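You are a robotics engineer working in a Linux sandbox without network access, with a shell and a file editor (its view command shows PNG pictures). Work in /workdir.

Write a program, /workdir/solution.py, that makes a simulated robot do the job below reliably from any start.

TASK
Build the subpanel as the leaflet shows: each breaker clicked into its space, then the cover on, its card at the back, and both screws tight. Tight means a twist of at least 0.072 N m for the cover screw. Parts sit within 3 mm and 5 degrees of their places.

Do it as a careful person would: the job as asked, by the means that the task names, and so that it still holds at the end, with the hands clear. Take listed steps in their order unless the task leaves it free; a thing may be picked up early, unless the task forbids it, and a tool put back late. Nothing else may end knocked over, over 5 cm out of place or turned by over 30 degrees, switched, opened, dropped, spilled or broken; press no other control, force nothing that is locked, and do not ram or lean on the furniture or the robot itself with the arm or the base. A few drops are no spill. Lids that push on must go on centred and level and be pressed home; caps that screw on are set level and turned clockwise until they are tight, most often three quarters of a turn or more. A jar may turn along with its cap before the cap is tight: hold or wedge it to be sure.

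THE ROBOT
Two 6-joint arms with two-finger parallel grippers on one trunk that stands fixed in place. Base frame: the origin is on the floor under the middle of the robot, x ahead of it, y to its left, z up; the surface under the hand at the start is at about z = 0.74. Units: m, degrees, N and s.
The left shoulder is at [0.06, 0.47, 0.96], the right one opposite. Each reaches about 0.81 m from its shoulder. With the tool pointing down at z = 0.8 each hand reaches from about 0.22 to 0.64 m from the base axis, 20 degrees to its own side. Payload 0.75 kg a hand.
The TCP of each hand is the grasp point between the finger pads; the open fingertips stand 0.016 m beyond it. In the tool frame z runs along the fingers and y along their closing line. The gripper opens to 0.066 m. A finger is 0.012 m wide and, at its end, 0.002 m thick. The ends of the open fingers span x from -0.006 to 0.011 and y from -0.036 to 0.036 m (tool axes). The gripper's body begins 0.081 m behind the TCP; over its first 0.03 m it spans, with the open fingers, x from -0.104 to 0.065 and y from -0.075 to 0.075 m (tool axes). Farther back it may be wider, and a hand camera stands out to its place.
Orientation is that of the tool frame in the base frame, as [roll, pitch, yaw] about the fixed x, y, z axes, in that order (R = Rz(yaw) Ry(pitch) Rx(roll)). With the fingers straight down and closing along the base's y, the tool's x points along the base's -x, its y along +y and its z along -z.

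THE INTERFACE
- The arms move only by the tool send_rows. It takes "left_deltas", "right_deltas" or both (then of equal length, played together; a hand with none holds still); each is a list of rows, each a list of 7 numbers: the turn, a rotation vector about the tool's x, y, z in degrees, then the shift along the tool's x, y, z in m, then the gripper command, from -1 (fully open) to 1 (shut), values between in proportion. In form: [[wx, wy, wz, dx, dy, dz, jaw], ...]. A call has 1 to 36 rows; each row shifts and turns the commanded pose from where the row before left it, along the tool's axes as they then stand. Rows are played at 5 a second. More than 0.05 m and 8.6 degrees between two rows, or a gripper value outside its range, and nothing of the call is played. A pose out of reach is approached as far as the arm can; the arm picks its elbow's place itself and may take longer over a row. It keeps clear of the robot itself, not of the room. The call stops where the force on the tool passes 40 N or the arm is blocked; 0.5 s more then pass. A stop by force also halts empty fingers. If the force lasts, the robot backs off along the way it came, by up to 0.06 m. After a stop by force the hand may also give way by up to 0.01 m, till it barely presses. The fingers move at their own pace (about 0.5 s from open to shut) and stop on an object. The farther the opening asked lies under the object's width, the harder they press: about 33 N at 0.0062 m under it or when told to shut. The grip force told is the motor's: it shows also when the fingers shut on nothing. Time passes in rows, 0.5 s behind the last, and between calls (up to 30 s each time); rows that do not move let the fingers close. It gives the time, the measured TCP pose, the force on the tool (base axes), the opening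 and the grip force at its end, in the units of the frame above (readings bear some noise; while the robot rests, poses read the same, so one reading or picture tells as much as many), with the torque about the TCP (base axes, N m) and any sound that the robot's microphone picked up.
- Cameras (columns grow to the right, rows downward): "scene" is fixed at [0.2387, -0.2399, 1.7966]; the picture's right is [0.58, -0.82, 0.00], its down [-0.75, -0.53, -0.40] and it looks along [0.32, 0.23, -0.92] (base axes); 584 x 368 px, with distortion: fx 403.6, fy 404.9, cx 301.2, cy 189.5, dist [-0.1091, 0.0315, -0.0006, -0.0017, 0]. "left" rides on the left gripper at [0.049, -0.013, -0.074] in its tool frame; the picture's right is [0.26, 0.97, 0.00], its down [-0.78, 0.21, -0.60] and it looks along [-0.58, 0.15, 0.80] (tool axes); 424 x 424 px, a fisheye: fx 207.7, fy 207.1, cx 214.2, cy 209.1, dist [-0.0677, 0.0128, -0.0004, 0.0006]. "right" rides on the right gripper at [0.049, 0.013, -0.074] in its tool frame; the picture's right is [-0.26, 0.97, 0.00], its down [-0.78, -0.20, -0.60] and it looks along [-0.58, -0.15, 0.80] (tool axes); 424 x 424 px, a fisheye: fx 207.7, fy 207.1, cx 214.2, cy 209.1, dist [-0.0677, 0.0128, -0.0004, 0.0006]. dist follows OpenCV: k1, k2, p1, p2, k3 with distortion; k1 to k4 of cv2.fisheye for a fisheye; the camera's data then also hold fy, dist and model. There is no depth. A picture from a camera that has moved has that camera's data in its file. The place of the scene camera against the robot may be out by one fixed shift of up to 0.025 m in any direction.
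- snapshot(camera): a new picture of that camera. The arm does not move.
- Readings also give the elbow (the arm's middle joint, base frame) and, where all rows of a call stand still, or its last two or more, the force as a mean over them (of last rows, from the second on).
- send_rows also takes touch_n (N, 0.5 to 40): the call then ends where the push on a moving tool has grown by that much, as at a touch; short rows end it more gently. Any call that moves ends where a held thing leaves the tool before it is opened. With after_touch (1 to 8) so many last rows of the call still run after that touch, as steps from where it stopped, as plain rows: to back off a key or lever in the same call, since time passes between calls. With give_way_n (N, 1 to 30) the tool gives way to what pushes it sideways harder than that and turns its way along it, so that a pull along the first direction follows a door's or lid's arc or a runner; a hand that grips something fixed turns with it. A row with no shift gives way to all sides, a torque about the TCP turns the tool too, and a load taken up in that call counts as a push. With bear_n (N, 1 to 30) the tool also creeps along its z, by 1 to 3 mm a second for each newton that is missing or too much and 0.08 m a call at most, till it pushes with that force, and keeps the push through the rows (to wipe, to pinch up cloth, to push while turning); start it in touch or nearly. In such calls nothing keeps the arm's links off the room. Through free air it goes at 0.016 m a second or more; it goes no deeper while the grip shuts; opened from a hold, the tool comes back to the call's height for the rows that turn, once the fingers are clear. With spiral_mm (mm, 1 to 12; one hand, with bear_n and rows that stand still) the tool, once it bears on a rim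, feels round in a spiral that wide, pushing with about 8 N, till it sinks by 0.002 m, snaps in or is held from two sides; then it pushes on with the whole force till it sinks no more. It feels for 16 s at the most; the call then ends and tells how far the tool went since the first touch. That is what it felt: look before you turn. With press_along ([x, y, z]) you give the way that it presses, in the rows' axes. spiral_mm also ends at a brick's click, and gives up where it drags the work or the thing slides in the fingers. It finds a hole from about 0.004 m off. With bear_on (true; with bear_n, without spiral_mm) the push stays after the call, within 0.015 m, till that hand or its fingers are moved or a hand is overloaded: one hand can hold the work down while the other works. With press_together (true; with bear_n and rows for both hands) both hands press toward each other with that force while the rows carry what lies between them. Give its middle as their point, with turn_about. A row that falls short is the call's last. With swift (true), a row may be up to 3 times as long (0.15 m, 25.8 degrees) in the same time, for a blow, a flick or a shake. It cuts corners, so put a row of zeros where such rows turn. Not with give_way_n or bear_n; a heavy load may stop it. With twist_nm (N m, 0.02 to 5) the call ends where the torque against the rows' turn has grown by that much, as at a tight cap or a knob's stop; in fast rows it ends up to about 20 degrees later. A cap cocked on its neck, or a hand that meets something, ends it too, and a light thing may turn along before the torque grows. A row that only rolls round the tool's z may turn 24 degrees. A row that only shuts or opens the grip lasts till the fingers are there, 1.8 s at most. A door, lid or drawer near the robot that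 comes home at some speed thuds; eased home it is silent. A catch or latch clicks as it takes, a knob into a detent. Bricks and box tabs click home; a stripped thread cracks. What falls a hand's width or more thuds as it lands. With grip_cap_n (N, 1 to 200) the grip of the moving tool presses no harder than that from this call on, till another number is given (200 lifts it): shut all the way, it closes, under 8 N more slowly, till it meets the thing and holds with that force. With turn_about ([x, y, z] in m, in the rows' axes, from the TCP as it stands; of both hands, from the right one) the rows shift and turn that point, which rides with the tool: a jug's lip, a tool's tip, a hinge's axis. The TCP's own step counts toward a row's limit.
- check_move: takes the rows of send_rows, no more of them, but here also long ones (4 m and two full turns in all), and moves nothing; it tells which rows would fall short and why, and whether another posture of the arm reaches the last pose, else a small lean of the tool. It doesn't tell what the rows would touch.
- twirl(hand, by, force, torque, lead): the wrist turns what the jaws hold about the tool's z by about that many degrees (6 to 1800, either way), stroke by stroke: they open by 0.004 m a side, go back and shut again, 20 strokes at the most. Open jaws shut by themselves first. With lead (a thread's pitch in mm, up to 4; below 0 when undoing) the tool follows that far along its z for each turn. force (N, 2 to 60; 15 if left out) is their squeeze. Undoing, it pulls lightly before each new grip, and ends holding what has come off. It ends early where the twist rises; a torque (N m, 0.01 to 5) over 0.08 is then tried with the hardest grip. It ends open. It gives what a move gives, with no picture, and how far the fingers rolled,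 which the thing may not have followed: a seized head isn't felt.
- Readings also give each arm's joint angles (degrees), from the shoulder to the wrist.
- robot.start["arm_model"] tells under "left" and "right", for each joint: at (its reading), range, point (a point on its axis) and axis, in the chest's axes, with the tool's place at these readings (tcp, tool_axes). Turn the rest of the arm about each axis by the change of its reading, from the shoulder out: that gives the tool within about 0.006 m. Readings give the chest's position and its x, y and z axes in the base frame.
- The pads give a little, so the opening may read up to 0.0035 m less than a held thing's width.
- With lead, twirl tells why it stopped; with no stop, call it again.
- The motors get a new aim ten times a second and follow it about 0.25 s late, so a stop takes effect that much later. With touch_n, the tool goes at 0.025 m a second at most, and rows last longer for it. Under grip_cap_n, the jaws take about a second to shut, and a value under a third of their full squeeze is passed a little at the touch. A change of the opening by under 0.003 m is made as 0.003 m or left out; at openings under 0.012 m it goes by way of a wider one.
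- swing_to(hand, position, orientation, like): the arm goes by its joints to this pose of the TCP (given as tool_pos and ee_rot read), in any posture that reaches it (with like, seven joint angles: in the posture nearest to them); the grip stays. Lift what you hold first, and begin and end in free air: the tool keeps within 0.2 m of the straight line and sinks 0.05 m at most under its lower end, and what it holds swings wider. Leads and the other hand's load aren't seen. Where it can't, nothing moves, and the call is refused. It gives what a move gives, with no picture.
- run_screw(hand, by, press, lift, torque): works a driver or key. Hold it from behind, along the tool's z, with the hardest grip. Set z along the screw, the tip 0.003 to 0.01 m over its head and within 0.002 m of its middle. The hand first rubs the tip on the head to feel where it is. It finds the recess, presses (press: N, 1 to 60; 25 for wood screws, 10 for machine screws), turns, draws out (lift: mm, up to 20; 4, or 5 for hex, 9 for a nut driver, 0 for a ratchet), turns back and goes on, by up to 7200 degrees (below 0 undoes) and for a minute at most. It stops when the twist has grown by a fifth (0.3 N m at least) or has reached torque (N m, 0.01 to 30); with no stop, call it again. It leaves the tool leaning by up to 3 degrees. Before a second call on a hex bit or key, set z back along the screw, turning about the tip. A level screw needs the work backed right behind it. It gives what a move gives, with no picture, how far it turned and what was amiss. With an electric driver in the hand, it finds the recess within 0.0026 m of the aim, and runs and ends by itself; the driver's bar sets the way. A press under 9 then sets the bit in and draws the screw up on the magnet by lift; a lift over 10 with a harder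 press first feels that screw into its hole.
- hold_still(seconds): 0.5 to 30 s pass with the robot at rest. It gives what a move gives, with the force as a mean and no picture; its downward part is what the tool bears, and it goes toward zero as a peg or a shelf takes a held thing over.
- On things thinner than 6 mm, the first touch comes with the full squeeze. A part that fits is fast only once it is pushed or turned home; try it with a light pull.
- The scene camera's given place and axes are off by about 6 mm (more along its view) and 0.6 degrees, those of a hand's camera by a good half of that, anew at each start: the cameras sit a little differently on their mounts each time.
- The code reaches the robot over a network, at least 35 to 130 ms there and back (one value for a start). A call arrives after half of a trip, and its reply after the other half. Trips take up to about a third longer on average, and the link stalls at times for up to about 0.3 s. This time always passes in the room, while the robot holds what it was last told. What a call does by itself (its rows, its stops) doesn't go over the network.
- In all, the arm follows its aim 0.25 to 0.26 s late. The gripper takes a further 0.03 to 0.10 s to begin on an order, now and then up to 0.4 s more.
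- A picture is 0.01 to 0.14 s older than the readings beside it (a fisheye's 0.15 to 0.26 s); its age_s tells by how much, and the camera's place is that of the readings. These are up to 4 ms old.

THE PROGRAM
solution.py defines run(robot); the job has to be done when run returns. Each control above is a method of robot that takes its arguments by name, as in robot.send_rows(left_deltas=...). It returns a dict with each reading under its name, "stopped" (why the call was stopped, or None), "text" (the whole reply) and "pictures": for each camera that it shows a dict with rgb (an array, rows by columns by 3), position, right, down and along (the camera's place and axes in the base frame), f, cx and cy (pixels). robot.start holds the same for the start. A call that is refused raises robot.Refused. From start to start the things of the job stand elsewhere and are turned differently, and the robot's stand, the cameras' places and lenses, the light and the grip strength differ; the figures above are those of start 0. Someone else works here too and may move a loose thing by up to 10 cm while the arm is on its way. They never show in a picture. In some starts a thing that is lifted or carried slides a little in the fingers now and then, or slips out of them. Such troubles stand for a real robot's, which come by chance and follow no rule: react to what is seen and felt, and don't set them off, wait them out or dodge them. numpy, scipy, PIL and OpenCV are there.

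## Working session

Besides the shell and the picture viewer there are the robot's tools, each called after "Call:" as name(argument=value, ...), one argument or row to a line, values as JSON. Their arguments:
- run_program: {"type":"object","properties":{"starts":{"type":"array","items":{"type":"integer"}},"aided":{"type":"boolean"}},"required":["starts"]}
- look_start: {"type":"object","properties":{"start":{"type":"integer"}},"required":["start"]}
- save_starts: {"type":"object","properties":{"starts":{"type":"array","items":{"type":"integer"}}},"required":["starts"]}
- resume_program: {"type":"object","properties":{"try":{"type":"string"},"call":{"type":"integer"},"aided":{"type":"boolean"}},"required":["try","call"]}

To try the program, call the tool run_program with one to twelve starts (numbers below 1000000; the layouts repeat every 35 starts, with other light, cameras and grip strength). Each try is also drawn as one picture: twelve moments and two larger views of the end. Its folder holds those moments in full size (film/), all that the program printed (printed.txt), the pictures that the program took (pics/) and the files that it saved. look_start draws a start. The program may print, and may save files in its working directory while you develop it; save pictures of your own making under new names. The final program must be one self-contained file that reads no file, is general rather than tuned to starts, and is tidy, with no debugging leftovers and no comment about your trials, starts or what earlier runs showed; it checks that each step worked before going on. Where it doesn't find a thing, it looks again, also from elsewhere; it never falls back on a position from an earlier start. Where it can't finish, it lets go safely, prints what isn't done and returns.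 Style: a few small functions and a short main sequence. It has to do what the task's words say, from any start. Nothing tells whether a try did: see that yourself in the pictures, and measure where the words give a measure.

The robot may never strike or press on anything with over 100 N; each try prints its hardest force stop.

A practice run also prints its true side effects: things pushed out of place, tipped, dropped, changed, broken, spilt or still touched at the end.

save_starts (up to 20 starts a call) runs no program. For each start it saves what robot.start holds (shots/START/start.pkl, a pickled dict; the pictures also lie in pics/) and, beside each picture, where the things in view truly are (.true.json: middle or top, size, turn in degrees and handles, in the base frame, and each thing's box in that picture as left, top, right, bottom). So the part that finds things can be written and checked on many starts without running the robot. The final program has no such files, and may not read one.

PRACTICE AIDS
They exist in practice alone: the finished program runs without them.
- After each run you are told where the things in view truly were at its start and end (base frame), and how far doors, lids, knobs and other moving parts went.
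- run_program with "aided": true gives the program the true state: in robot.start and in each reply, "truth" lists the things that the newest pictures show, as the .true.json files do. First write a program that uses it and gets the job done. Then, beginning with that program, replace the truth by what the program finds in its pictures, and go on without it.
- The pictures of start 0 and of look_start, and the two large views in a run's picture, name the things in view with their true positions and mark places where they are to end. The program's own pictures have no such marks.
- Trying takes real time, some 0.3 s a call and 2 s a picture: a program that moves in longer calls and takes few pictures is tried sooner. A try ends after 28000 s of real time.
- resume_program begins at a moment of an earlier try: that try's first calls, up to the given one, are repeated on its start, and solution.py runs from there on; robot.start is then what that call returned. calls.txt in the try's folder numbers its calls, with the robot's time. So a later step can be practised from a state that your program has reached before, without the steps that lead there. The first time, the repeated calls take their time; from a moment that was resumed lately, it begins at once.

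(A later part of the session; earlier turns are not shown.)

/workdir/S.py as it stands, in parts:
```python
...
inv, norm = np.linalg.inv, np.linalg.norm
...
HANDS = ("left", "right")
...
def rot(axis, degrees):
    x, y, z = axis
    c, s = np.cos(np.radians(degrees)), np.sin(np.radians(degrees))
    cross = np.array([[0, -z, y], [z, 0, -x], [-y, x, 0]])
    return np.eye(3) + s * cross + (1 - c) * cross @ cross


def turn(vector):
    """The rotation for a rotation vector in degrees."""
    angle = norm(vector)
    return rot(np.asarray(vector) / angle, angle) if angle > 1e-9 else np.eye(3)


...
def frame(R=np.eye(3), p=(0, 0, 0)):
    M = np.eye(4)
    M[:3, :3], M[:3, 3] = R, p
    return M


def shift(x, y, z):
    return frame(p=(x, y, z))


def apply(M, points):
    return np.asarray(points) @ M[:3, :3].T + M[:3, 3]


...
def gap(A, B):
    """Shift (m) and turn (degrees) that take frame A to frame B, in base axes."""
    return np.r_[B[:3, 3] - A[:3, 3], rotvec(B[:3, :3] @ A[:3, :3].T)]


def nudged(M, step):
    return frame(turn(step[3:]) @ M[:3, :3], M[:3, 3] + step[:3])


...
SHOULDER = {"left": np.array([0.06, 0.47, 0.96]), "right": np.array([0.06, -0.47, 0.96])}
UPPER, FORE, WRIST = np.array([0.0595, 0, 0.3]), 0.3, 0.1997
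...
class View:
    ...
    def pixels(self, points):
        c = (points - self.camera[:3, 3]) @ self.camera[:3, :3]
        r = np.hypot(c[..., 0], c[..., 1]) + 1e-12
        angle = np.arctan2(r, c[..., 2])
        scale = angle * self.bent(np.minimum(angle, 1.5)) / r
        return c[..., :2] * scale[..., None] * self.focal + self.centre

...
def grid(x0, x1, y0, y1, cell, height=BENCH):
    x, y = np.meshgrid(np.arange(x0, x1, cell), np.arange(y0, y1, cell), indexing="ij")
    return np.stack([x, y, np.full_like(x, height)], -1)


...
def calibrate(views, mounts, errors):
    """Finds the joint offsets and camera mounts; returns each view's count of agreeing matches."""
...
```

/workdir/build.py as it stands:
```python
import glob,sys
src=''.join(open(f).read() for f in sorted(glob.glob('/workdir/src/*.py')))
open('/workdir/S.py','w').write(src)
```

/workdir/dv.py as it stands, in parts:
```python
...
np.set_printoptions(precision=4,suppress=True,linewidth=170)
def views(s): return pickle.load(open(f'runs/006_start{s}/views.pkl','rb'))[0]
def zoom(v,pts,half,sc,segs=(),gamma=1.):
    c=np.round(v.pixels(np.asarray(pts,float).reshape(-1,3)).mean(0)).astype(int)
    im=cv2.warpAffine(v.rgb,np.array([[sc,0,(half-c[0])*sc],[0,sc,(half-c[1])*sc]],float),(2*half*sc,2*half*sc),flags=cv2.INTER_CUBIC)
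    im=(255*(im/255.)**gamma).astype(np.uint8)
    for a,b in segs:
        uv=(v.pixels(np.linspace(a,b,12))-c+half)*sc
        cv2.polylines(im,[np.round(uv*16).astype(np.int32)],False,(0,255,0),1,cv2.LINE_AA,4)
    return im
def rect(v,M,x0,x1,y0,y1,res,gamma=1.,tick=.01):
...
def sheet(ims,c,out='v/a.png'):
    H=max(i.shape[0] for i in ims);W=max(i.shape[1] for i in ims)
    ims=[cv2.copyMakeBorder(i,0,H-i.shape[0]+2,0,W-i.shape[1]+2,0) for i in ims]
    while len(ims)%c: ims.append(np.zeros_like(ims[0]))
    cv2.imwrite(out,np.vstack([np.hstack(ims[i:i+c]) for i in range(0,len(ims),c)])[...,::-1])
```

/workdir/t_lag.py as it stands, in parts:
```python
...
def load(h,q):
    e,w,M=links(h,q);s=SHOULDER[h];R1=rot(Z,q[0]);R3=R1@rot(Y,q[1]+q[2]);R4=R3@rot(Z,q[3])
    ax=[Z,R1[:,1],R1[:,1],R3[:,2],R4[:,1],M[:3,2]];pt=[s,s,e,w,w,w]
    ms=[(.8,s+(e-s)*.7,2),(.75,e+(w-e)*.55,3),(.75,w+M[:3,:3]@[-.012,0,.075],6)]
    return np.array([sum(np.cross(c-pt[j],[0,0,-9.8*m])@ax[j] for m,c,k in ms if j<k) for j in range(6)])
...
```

View /workdir/v/b.png

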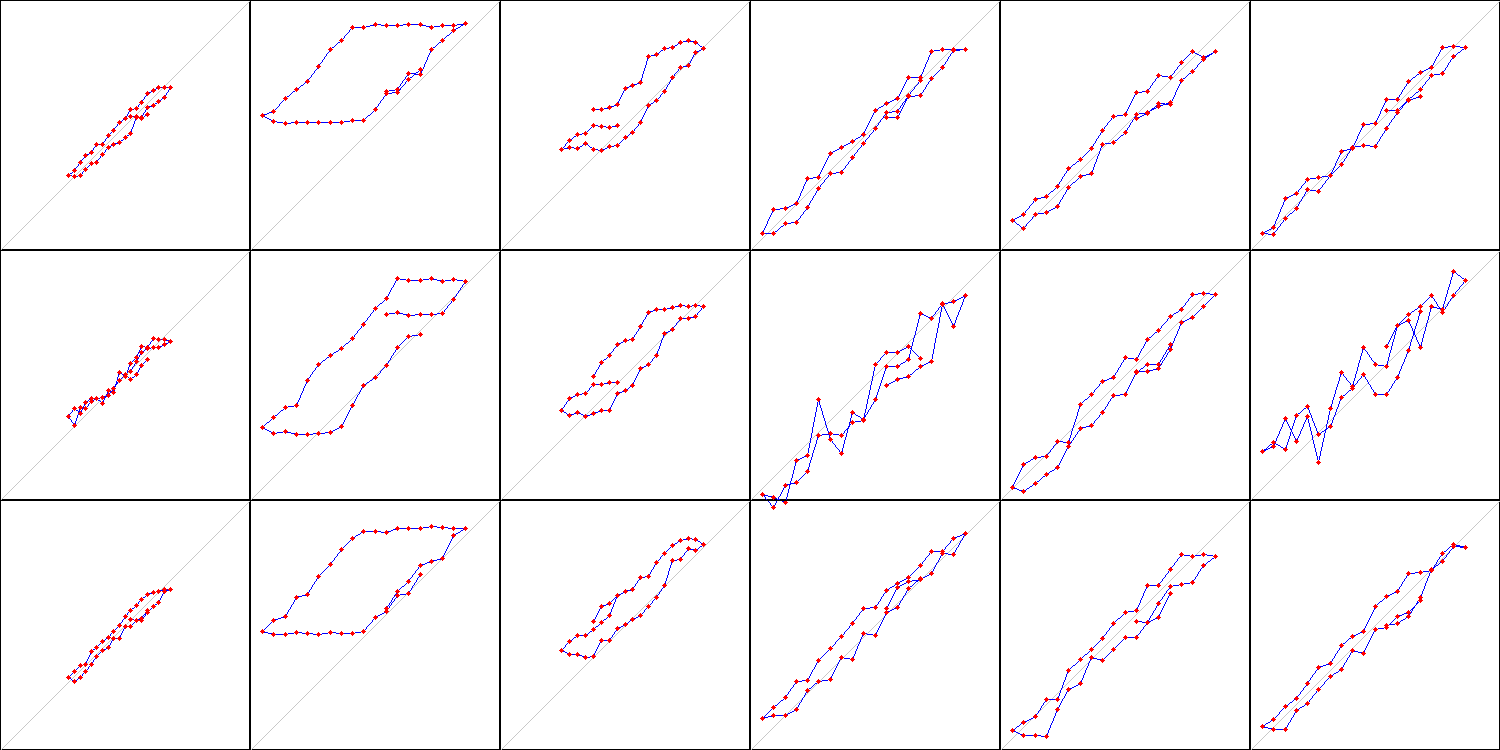

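View /workdir/v/a.png

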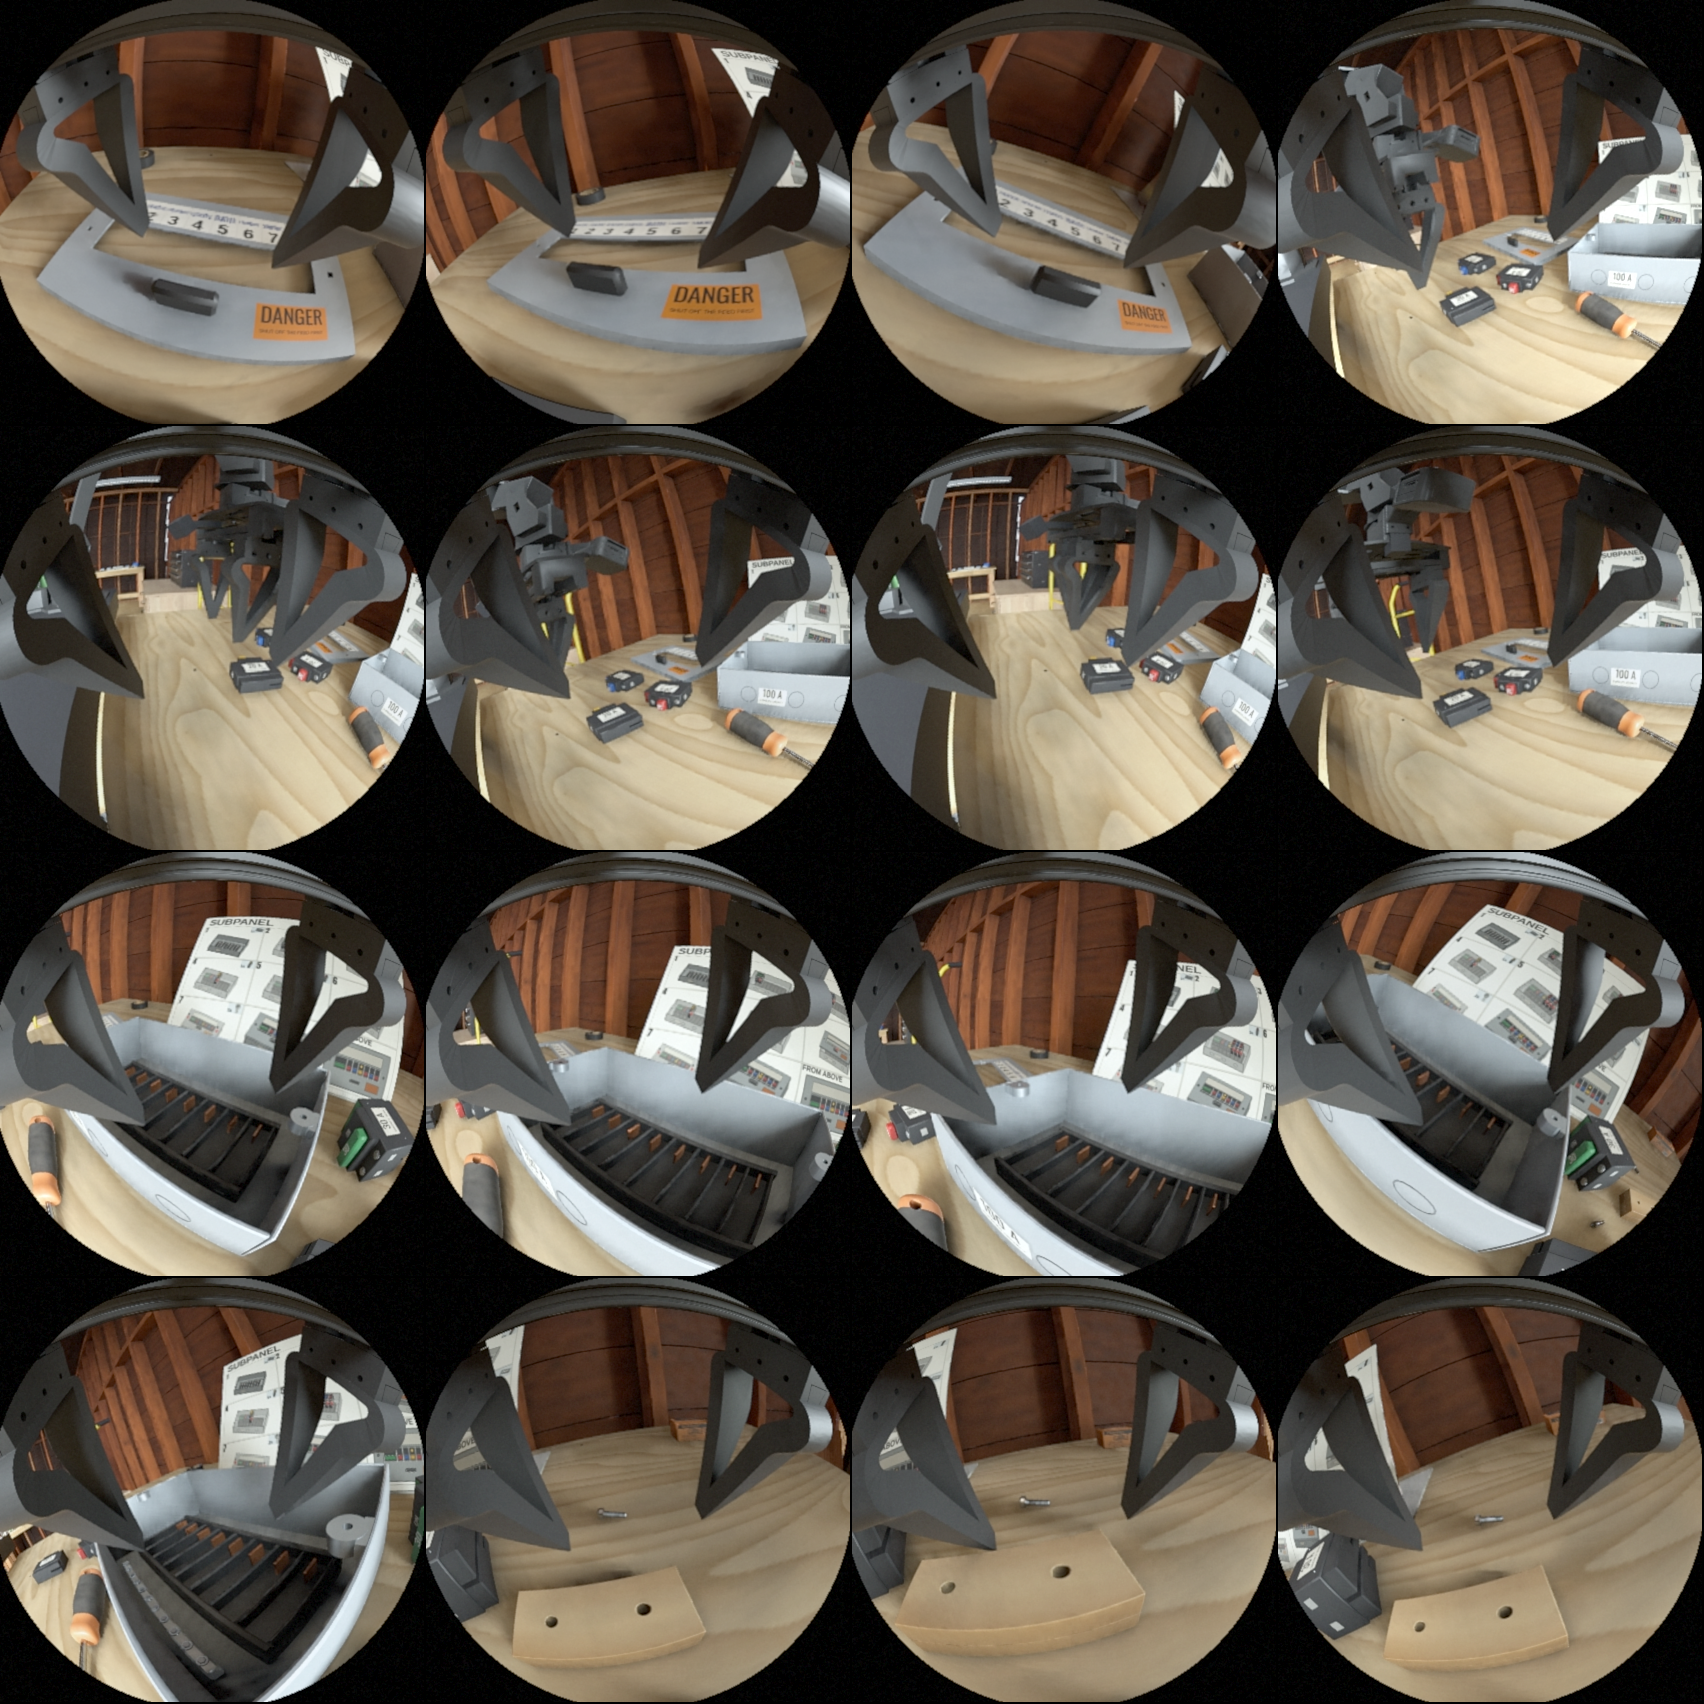

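```bash
cd /workdir
python3 - <<'E'
from dv import *
D,V=pickle.load(open('runs/007_start0/log.pkl','rb'))
M=frame(rot(Z,-102+90),[.415,.16,.765])
ims=[rect(v,M,-.05,.05,-.05,.055,.0002,.5) for v in [V[0],V[2],V[3],V[4],V[5],V[6]]]
sheet(ims,3)
M=frame(rot(Z,-98),[.529,-.392,.813])
ims=[zoom(v,[.529,-.392,.795],80,3,(),.55) for v in V[21:27]]
sheet(ims,3,'v/b.png')
E
```

```text
(no output)
```

View /workdir/v/a.png

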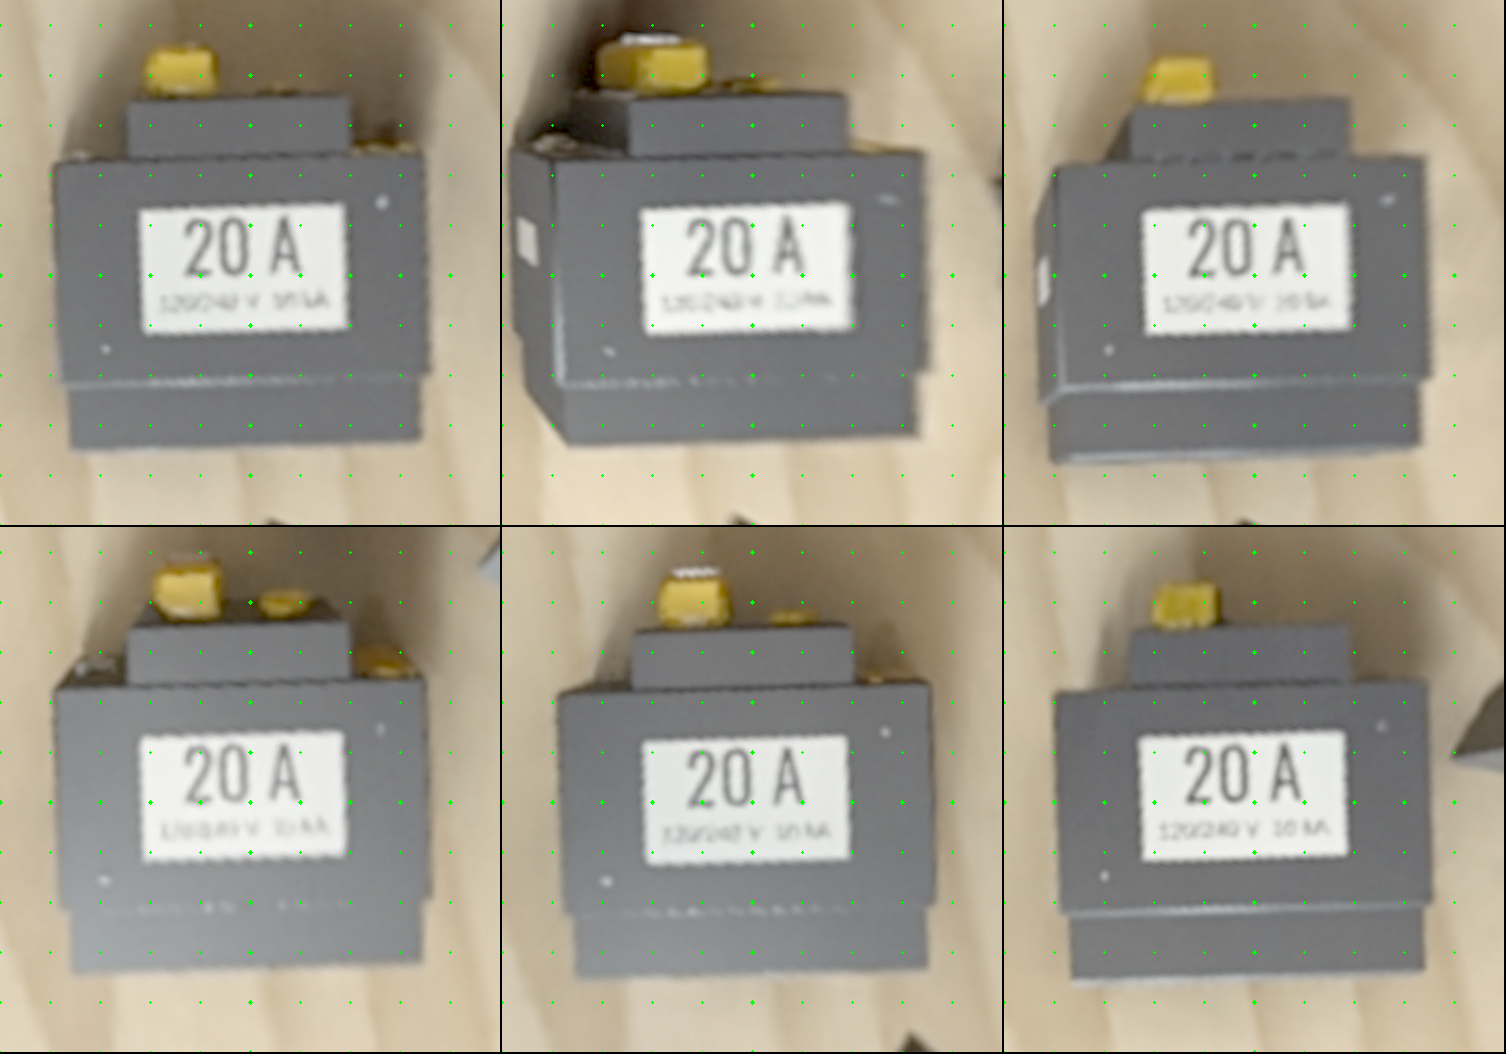

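View /workdir/v/b.png

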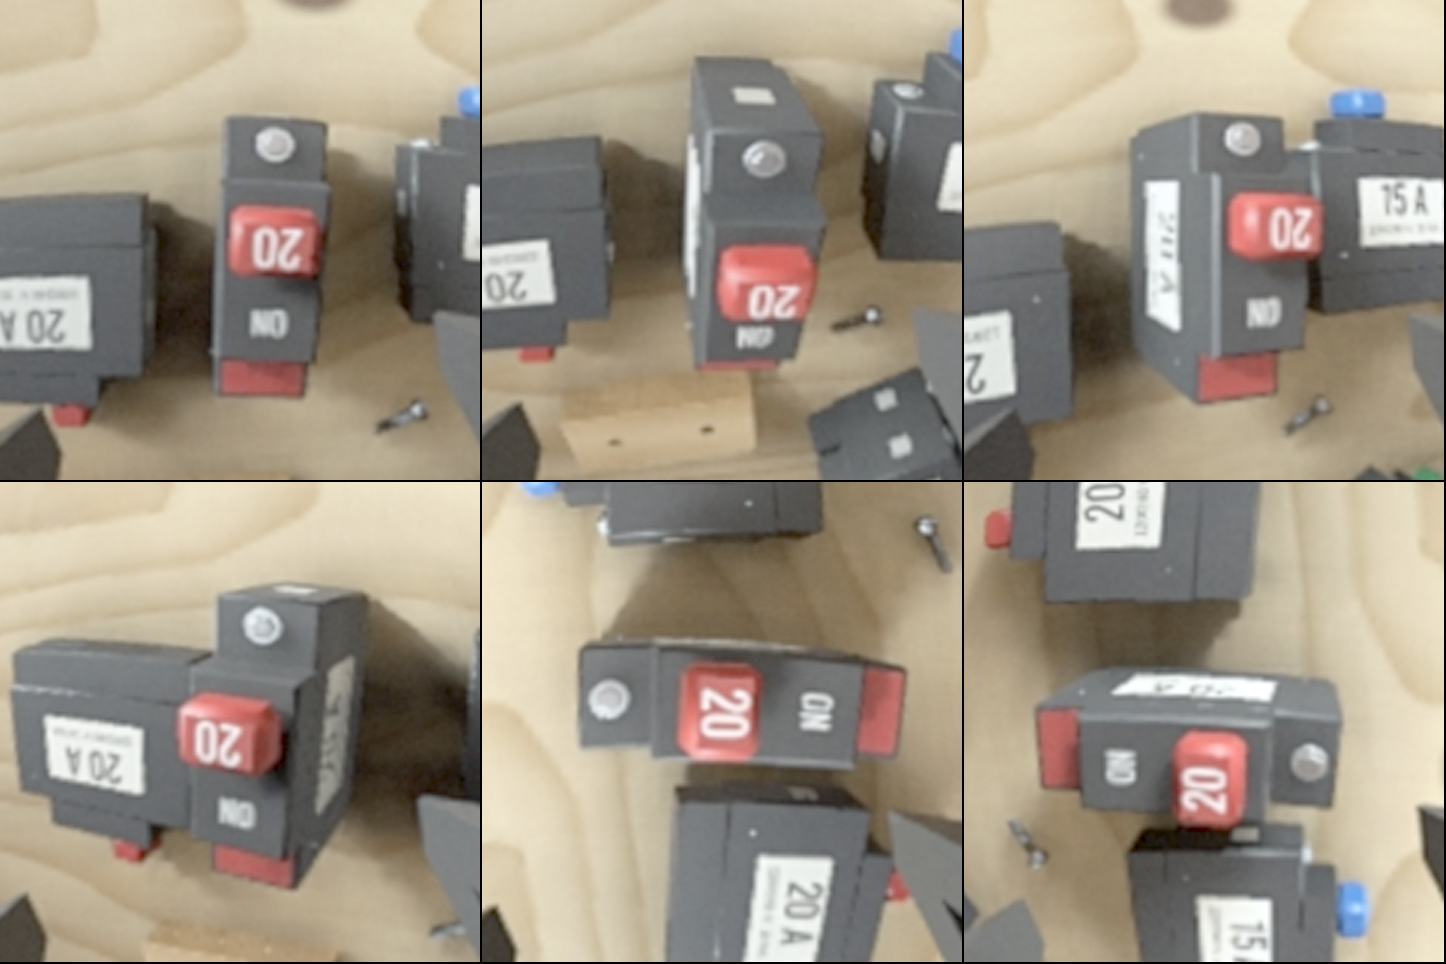

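```bash
cd /workdir
python3 - <<'E'
from dv import *
def best(V,P,n):
    sc=[]
    for v in V:
        uv=v.pixels(P);c=apply(inv(v.tool),P)
        d=norm(P.mean(0)-v.camera[:3,3]);ok=(norm(uv-212,axis=1)<200).mean()-((uv[:,1]>185)&(abs(uv[:,0]-212)>70)).mean()
        sc.append(ok*2-d*4+ (v.camera[2,3]-P[0,2])/d)
    return [V[i] for i in np.argsort(sc)[::-1][:n]]
V=[v for v in views(2) if v.tag=='a'];B=frame(rot(Z,-90),[.57,-.1,.74])
P=apply(B,grid(-.13,.14,-.08,.09,.02,.04).reshape(-1,3));W=best(V,P,4)
for v in W: print(apply(inv(B),v.camera[:3,3]))
ims=[]
for v in W[:3]:
    for z in (.074,.02): ims.append(rect(v,B@shift(0,0,z),-.145,.145,-.09,.09,.00036,.5))
sheet(ims,2)
V=[v for v in views(1) if v.tag=='a'];B=frame(rot(Z,0),[.64,.417,.74])
P=apply(B,grid(-.13,.14,-.08,.09,.02,.01).reshape(-1,3));W=best(V,P,2)
ims=[rect(v,B@shift(0,0,.009),-.145,.145,-.09,.09,.00036,.8) for v in W]
for v in W: print(apply(inv(B),v.camera[:3,3]))
D,V=pickle.load(open('runs/007_start0/log.pkl','rb'));B=frame(rot(Z,-107),[.714,.253,.74])
ims+=[rect(v,B@shift(0,0,.009),-.145,.145,-.09,.09,.00036,.8) for v in V[8:10]]
for v in V[8:10]: print(apply(inv(B),v.camera[:3,3]))
sheet(ims,2,'v/b.png')
E
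```

```text
[ 0.0403 -0.0778  0.2696]
[ 0.2205 -0.1628  0.2571]
[ 0.1812 -0.0656  0.2573]
[ 0.2197 -0.271   0.3227]
[-0.0753 -0.017   0.237 ]
[-0.2948 -0.0897  0.3215]
[ 0.0148 -0.1187  0.1449]
[ 0.0741 -0.1409  0.1084]
```

View /workdir/v/a.png

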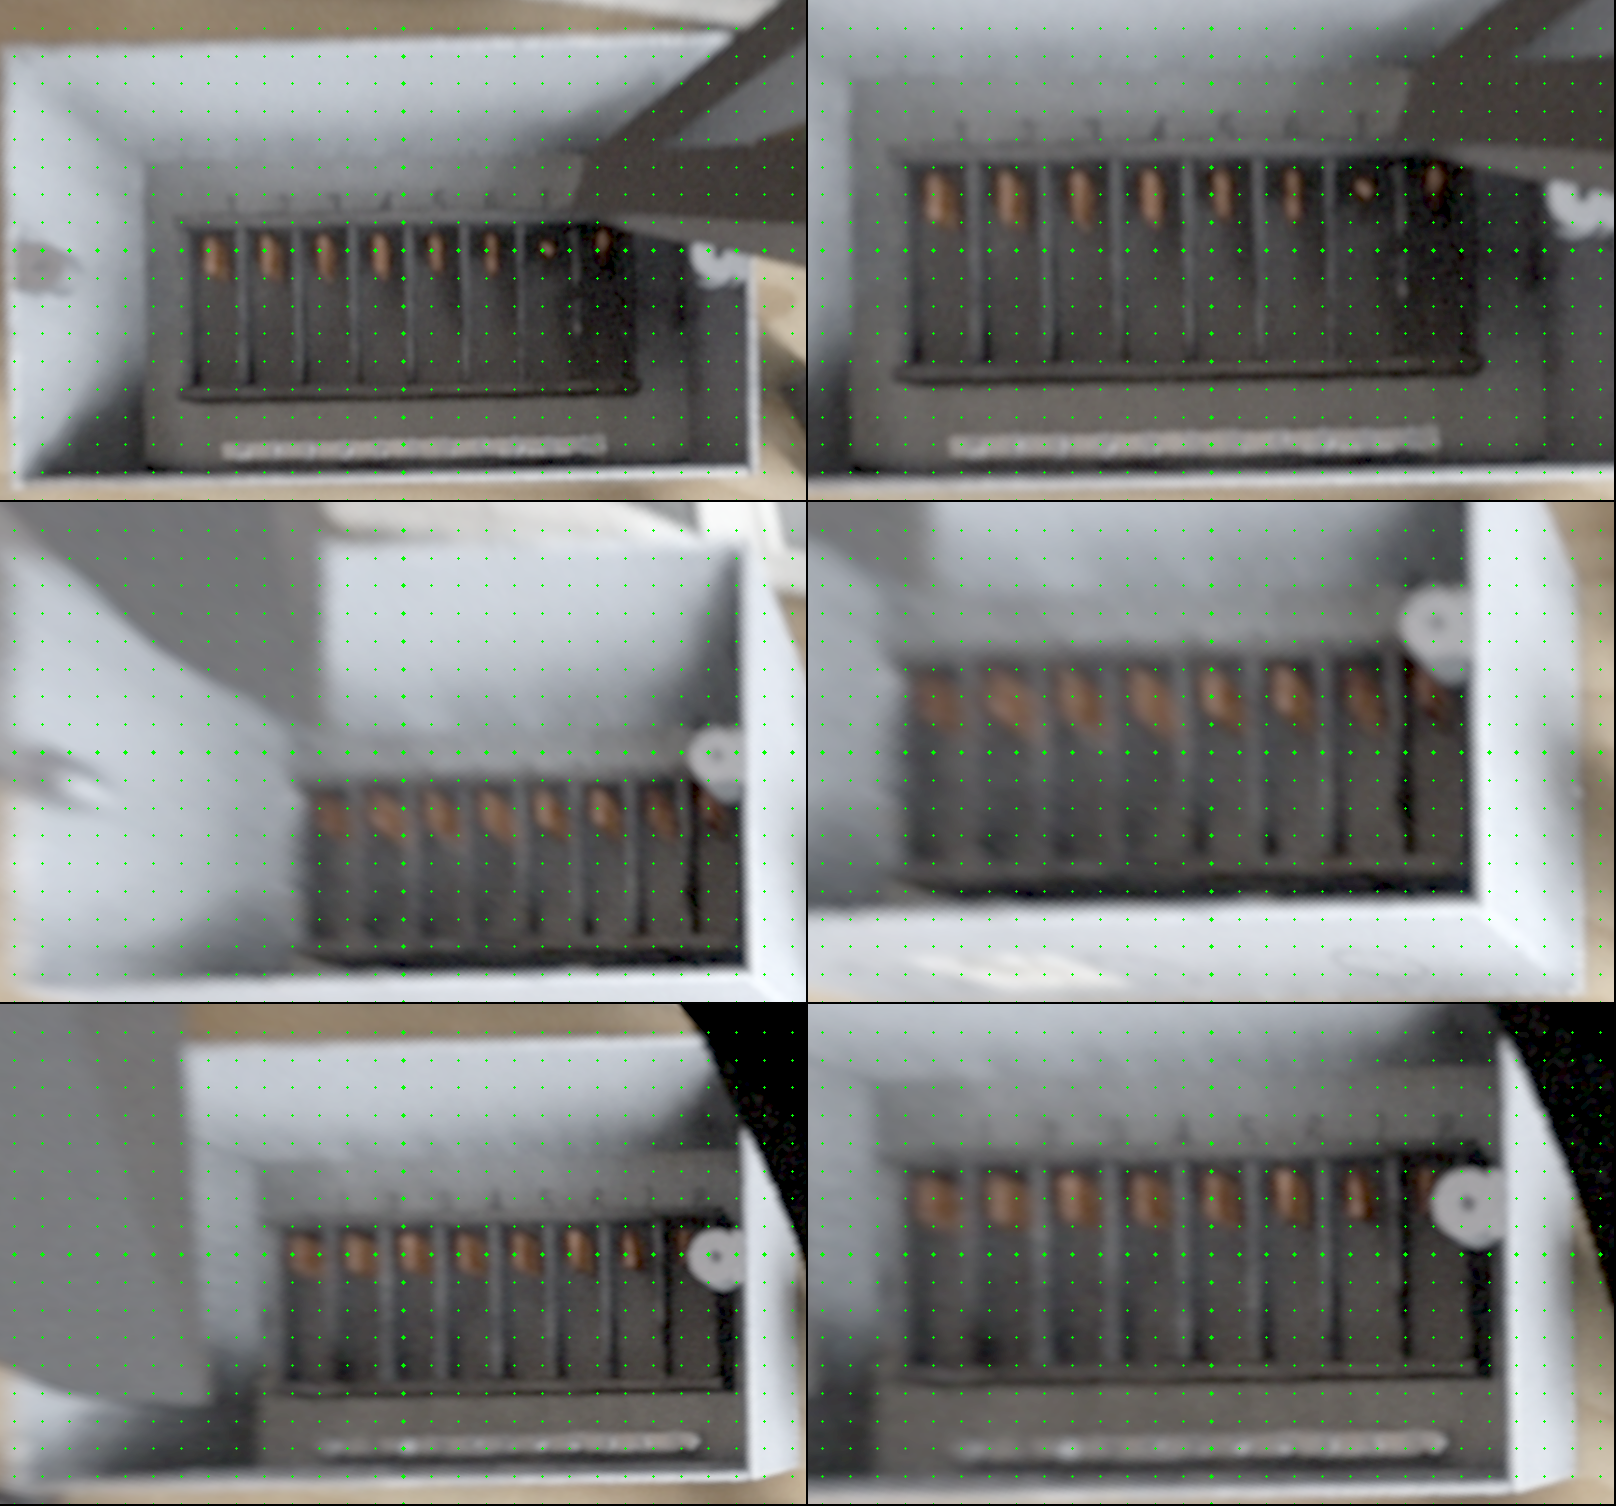

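View /workdir/v/b.png

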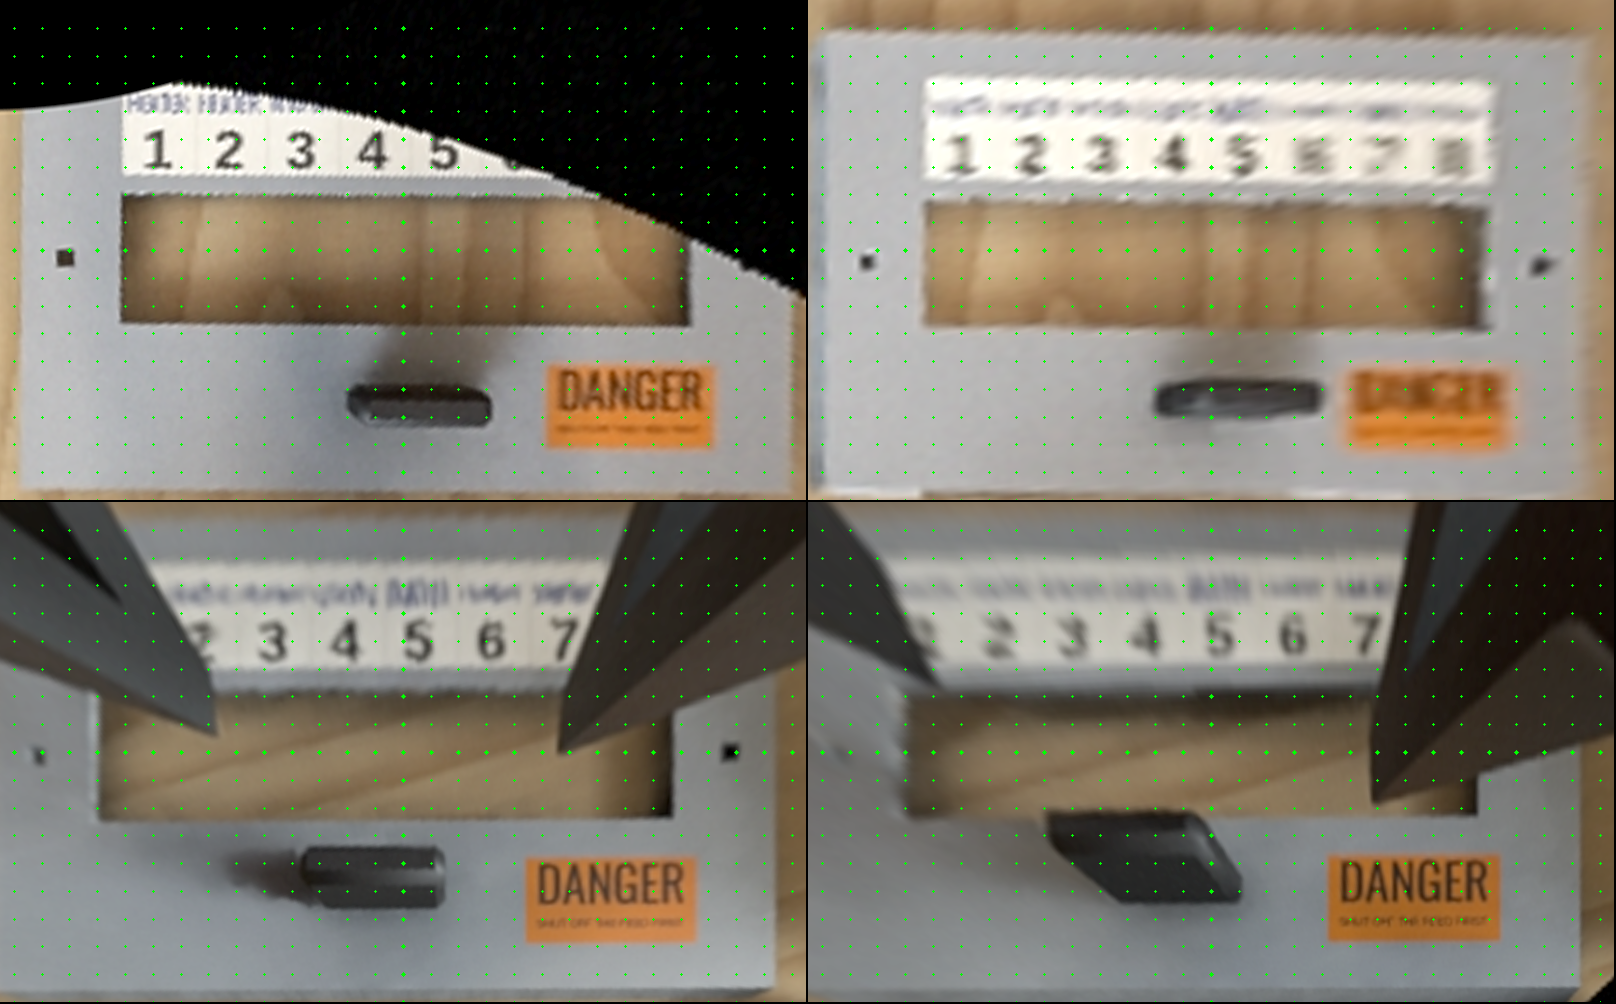

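```bash
cd /workdir; (OMP_NUM_THREADS=1 python3 sfm.py runs/006_start2 | tail -0) ; cat > errfit2.py <<'E'
from dv import *
from scipy.optimize import least_squares
def fkx(h,q,e):
    R=turn([e[3],e[4],0])@rot(Z,q[0]);p=SHOULDER[h]+e[:3]*1e-3
    R=R@rot(X,e[8])@rot(Y,q[1]);p=p+R@(UPPER+[0,e[13]*1e-3,e[5]*1e-3]);R=R@turn([e[9],0,e[10]])@rot(Y,q[2]);p=p+R@[e[14]*1e-3,0,FORE+e[6]*1e-3]
    R=R@rot(Z,q[3])@rot(X,e[11])@rot(Y,q[4])@rot(X,e[12])@rot(Z,q[5]);return frame(R,p+R[:,2]*WRIST)
for s in range(3):
    L,Cs,cnt=pickle.load(open(f'runs/006_start{s}/sfm.pkl','rb'));V,mounts,err=pickle.load(open(f'runs/006_start{s}/views.pkl','rb'))
    V=[v for v in V if v.tag!='jaw'];keep=[i for i in range(len(V)) if cnt[i]>300]
    for name,idx in [('plain',[]),('base',[0,1,2]),('base+tilt',[0,1,2,3,4]),('links',[5,6,13,14]),('axes',[8,9,10,11,12]),('all',list(range(15)))]:
        n=12+len(idx)
        def res(x):
            out=[];G=frame(turn([0,0,x[2]]),[x[0]*1e-3,x[1]*1e-3,0])
            for i in keep:
                v=V[i];p=x[4+n*HANDS.index(v.hand):][:n];e=np.zeros(15);e[idx]=p[12:]
                A=fkx(v.hand,v.q+p[:6],e)@nudged(mounts[v.hand],np.r_[p[6:9]*1e-3,p[9:12]]);B=Cs[i].copy();B[:3,3]=(B[:3,3]-[.45,0,.74])*(1+x[3]/100)+[.45,0,.74]
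                out.append(gap(A,G@B)*[1e3,1e3,1e3,4,4,4])
            return np.r_[np.ravel(out),x[4:]*np.tile(np.r_[[.1]*9,[1]*3,[.1]*len(idx)],2)]
        r=least_squares(res,np.zeros(4+2*n),loss='soft_l1',max_nfev=8);f=r.fun[:6*len(keep)].reshape(-1,6)
        print(s,name,'cost %.0f'%r.cost,f.std(0).round(2),r.x[:4].round(2))
        if name in('base','all'):
            for k in range(2): print('     ',r.x[4+n*k:][:n].round(1))
E
python3 errfit2.py
```

```text
0 plain cost 37 [0.36 0.33 0.6  0.45 0.29 0.23] [ 0.77 -0.81  0.75  0.11]
0 base cost 35 [0.37 0.33 0.56 0.45 0.29 0.22] [ 0.41 -0.56  0.73  0.03]
      [ 0.2 -0.1  0.1  1.2  0.9  0.8  0.7 -0.4 -0.6 -0.2  0.1  0.  -0.1 -0.2 -0.5]
      [ 0.2 -0.2  0.   1.3 -1.3 -2.4 -1.2 -0.4 -0.1 -0.1 -0.3  0.  -0.3  0.7 -1.4]
0 base+tilt cost 21 [0.36 0.31 0.32 0.31 0.23 0.2 ] [ 1.11 -0.91  0.76  0.01]
0 links cost 33 [0.36 0.31 0.55 0.44 0.27 0.22] [ 1.32 -0.9   0.77  0.19]
0 axes cost 33 [0.37 0.32 0.59 0.39 0.26 0.21] [ 0.88 -0.99  0.76  0.17]
0 all cost 19 [0.36 0.3  0.31 0.28 0.23 0.2 ] [ 0.54 -1.03  0.76 -0.11]
      [ 0.3 -0.3  0.1  1.3  1.   0.8  0.6 -0.4 -1.  -0.2  0.1 -0.   0.1 -1.4  0.4  0.1  0.3 -1.1 -0.1  0.  -0.   0.  -0.   0.1  0.1 -0.5  0.8]
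      [ 0.1 -0.3 -0.   1.1 -1.2 -2.3 -1.3 -0.3 -0.2 -0.  -0.4  0.2 -0.1  1.4 -0.8  0.1  0.3 -0.6 -0.2 -0.  -0.1 -0.1  0.2 -0.2 -0.1  0.1  0.4]
1 plain cost 95 [0.66 0.44 0.46 0.85 1.05 0.63] [ 1.13 -1.55  0.18 -0.58]
1 base cost 82 [0.53 0.39 0.46 0.82 0.98 0.55] [ 0.81 -1.28  0.15 -0.56]
      [ 2.   0.1 -0.2 -6.5 -0.1  0.9 -1.7  3.  -0.3 -0.3  0.3 -1.1 -0.2  1.1 -0.1]
      [ 0.4 -0.2  0.4 -2.1  0.1  1.   0.7  0.3  1.6  0.2 -0.3  0.8 -0.6  0.1 -1.1]
1 base+tilt cost 79 [0.58 0.47 0.77 0.91 0.47 0.38] [ 0.59 -1.19  0.22 -0.54]
1 links cost 81 [0.55 0.4  0.45 0.82 0.96 0.54] [ 0.84 -1.73  0.15 -0.67]
1 axes cost 69 [0.79 0.39 0.46 0.63 0.64 0.46] [ 1.35 -0.99  0.12 -0.52]
1 all cost 40 [0.59 0.6  0.33 0.31 0.25 0.31] [ 0.66 -0.86  0.11 -0.63]
      [ 1.6  1.1 -0.1 -5.6 -0.3  0.7 -1.5  2.7 -0.5 -0.1 -0.1 -1.2 -0.1  0.6 -0.2 -0.3 -0.9  0.   0.2 -0.  -0.6  0.3  0.3  0.   0.4 -0.2  0.1]
      [ 0.4 -0.4  0.4 -2.1  0.1  1.   0.8  0.4  1.1  0.1 -0.3  0.8 -0.5  0.2 -0.6 -0.1  0.1 -0.9 -0.  -0.  -0.1  0.1  0.1 -0.   0.1 -0.1  0.6]
2 plain cost 84 [0.98 0.84 0.68 0.48 0.46 0.3 ] [-0.7   3.1   0.43 -0.67]
2 base cost 76 [0.88 0.88 0.68 0.44 0.39 0.26] [-0.64  2.47  0.4  -0.62]
      [ 1.2  0.1  0.5 -0.1  3.4  1.1 -4.   1.1  3.3  0.  -0.1  1.   0.3 -0.3 -0.4]
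      [-0.1  0.1 -0.2  2.6 -0.8 -2.1 -2.9 -2.6  0.5 -0.1 -0.4 -0.3  0.4 -2.1 -0.5]
2 base+tilt cost 42 [0.6  0.54 0.49 0.34 0.36 0.26] [-1.22  2.26  0.42 -0.74]
2 links cost 78 [0.92 0.9  0.66 0.44 0.4  0.25] [-0.81  2.93  0.43 -0.72]
2 axes cost 226 [1.79 2.03 1.04 0.5  0.5  0.7 ] [-0.22  0.96  0.49 -0.31]
2 all cost 239 [1.94 2.29 1.03 0.52 0.41 0.62] [-0.23  0.61  0.49 -0.29]
      [ 0.7  0.5  0.7  0.1  2.9  0.9 -1.2  0.4  0.4  0.  -0.   0.8  0.1 -0.2  0.2  0.2 -0.3  0.1  0.1  0.  -0.4 -0.1  0.1  0.2  0.1  0.1 -0.3]
      [-0.3  0.4 -0.2  1.3 -0.8 -1.1 -1.  -1.1  0.1 -0.1 -0.3 -0.3  0.1 -0.5 -0.1  0.2 -0.2 -0.2 -0.  -0.   0.9 -0.4  0.3 -0.6 -0.6 -0.1 -0. ]Exception ignored on flushing sys.stdout:
BrokenPipeError: [Errno 32] Broken pipe
```

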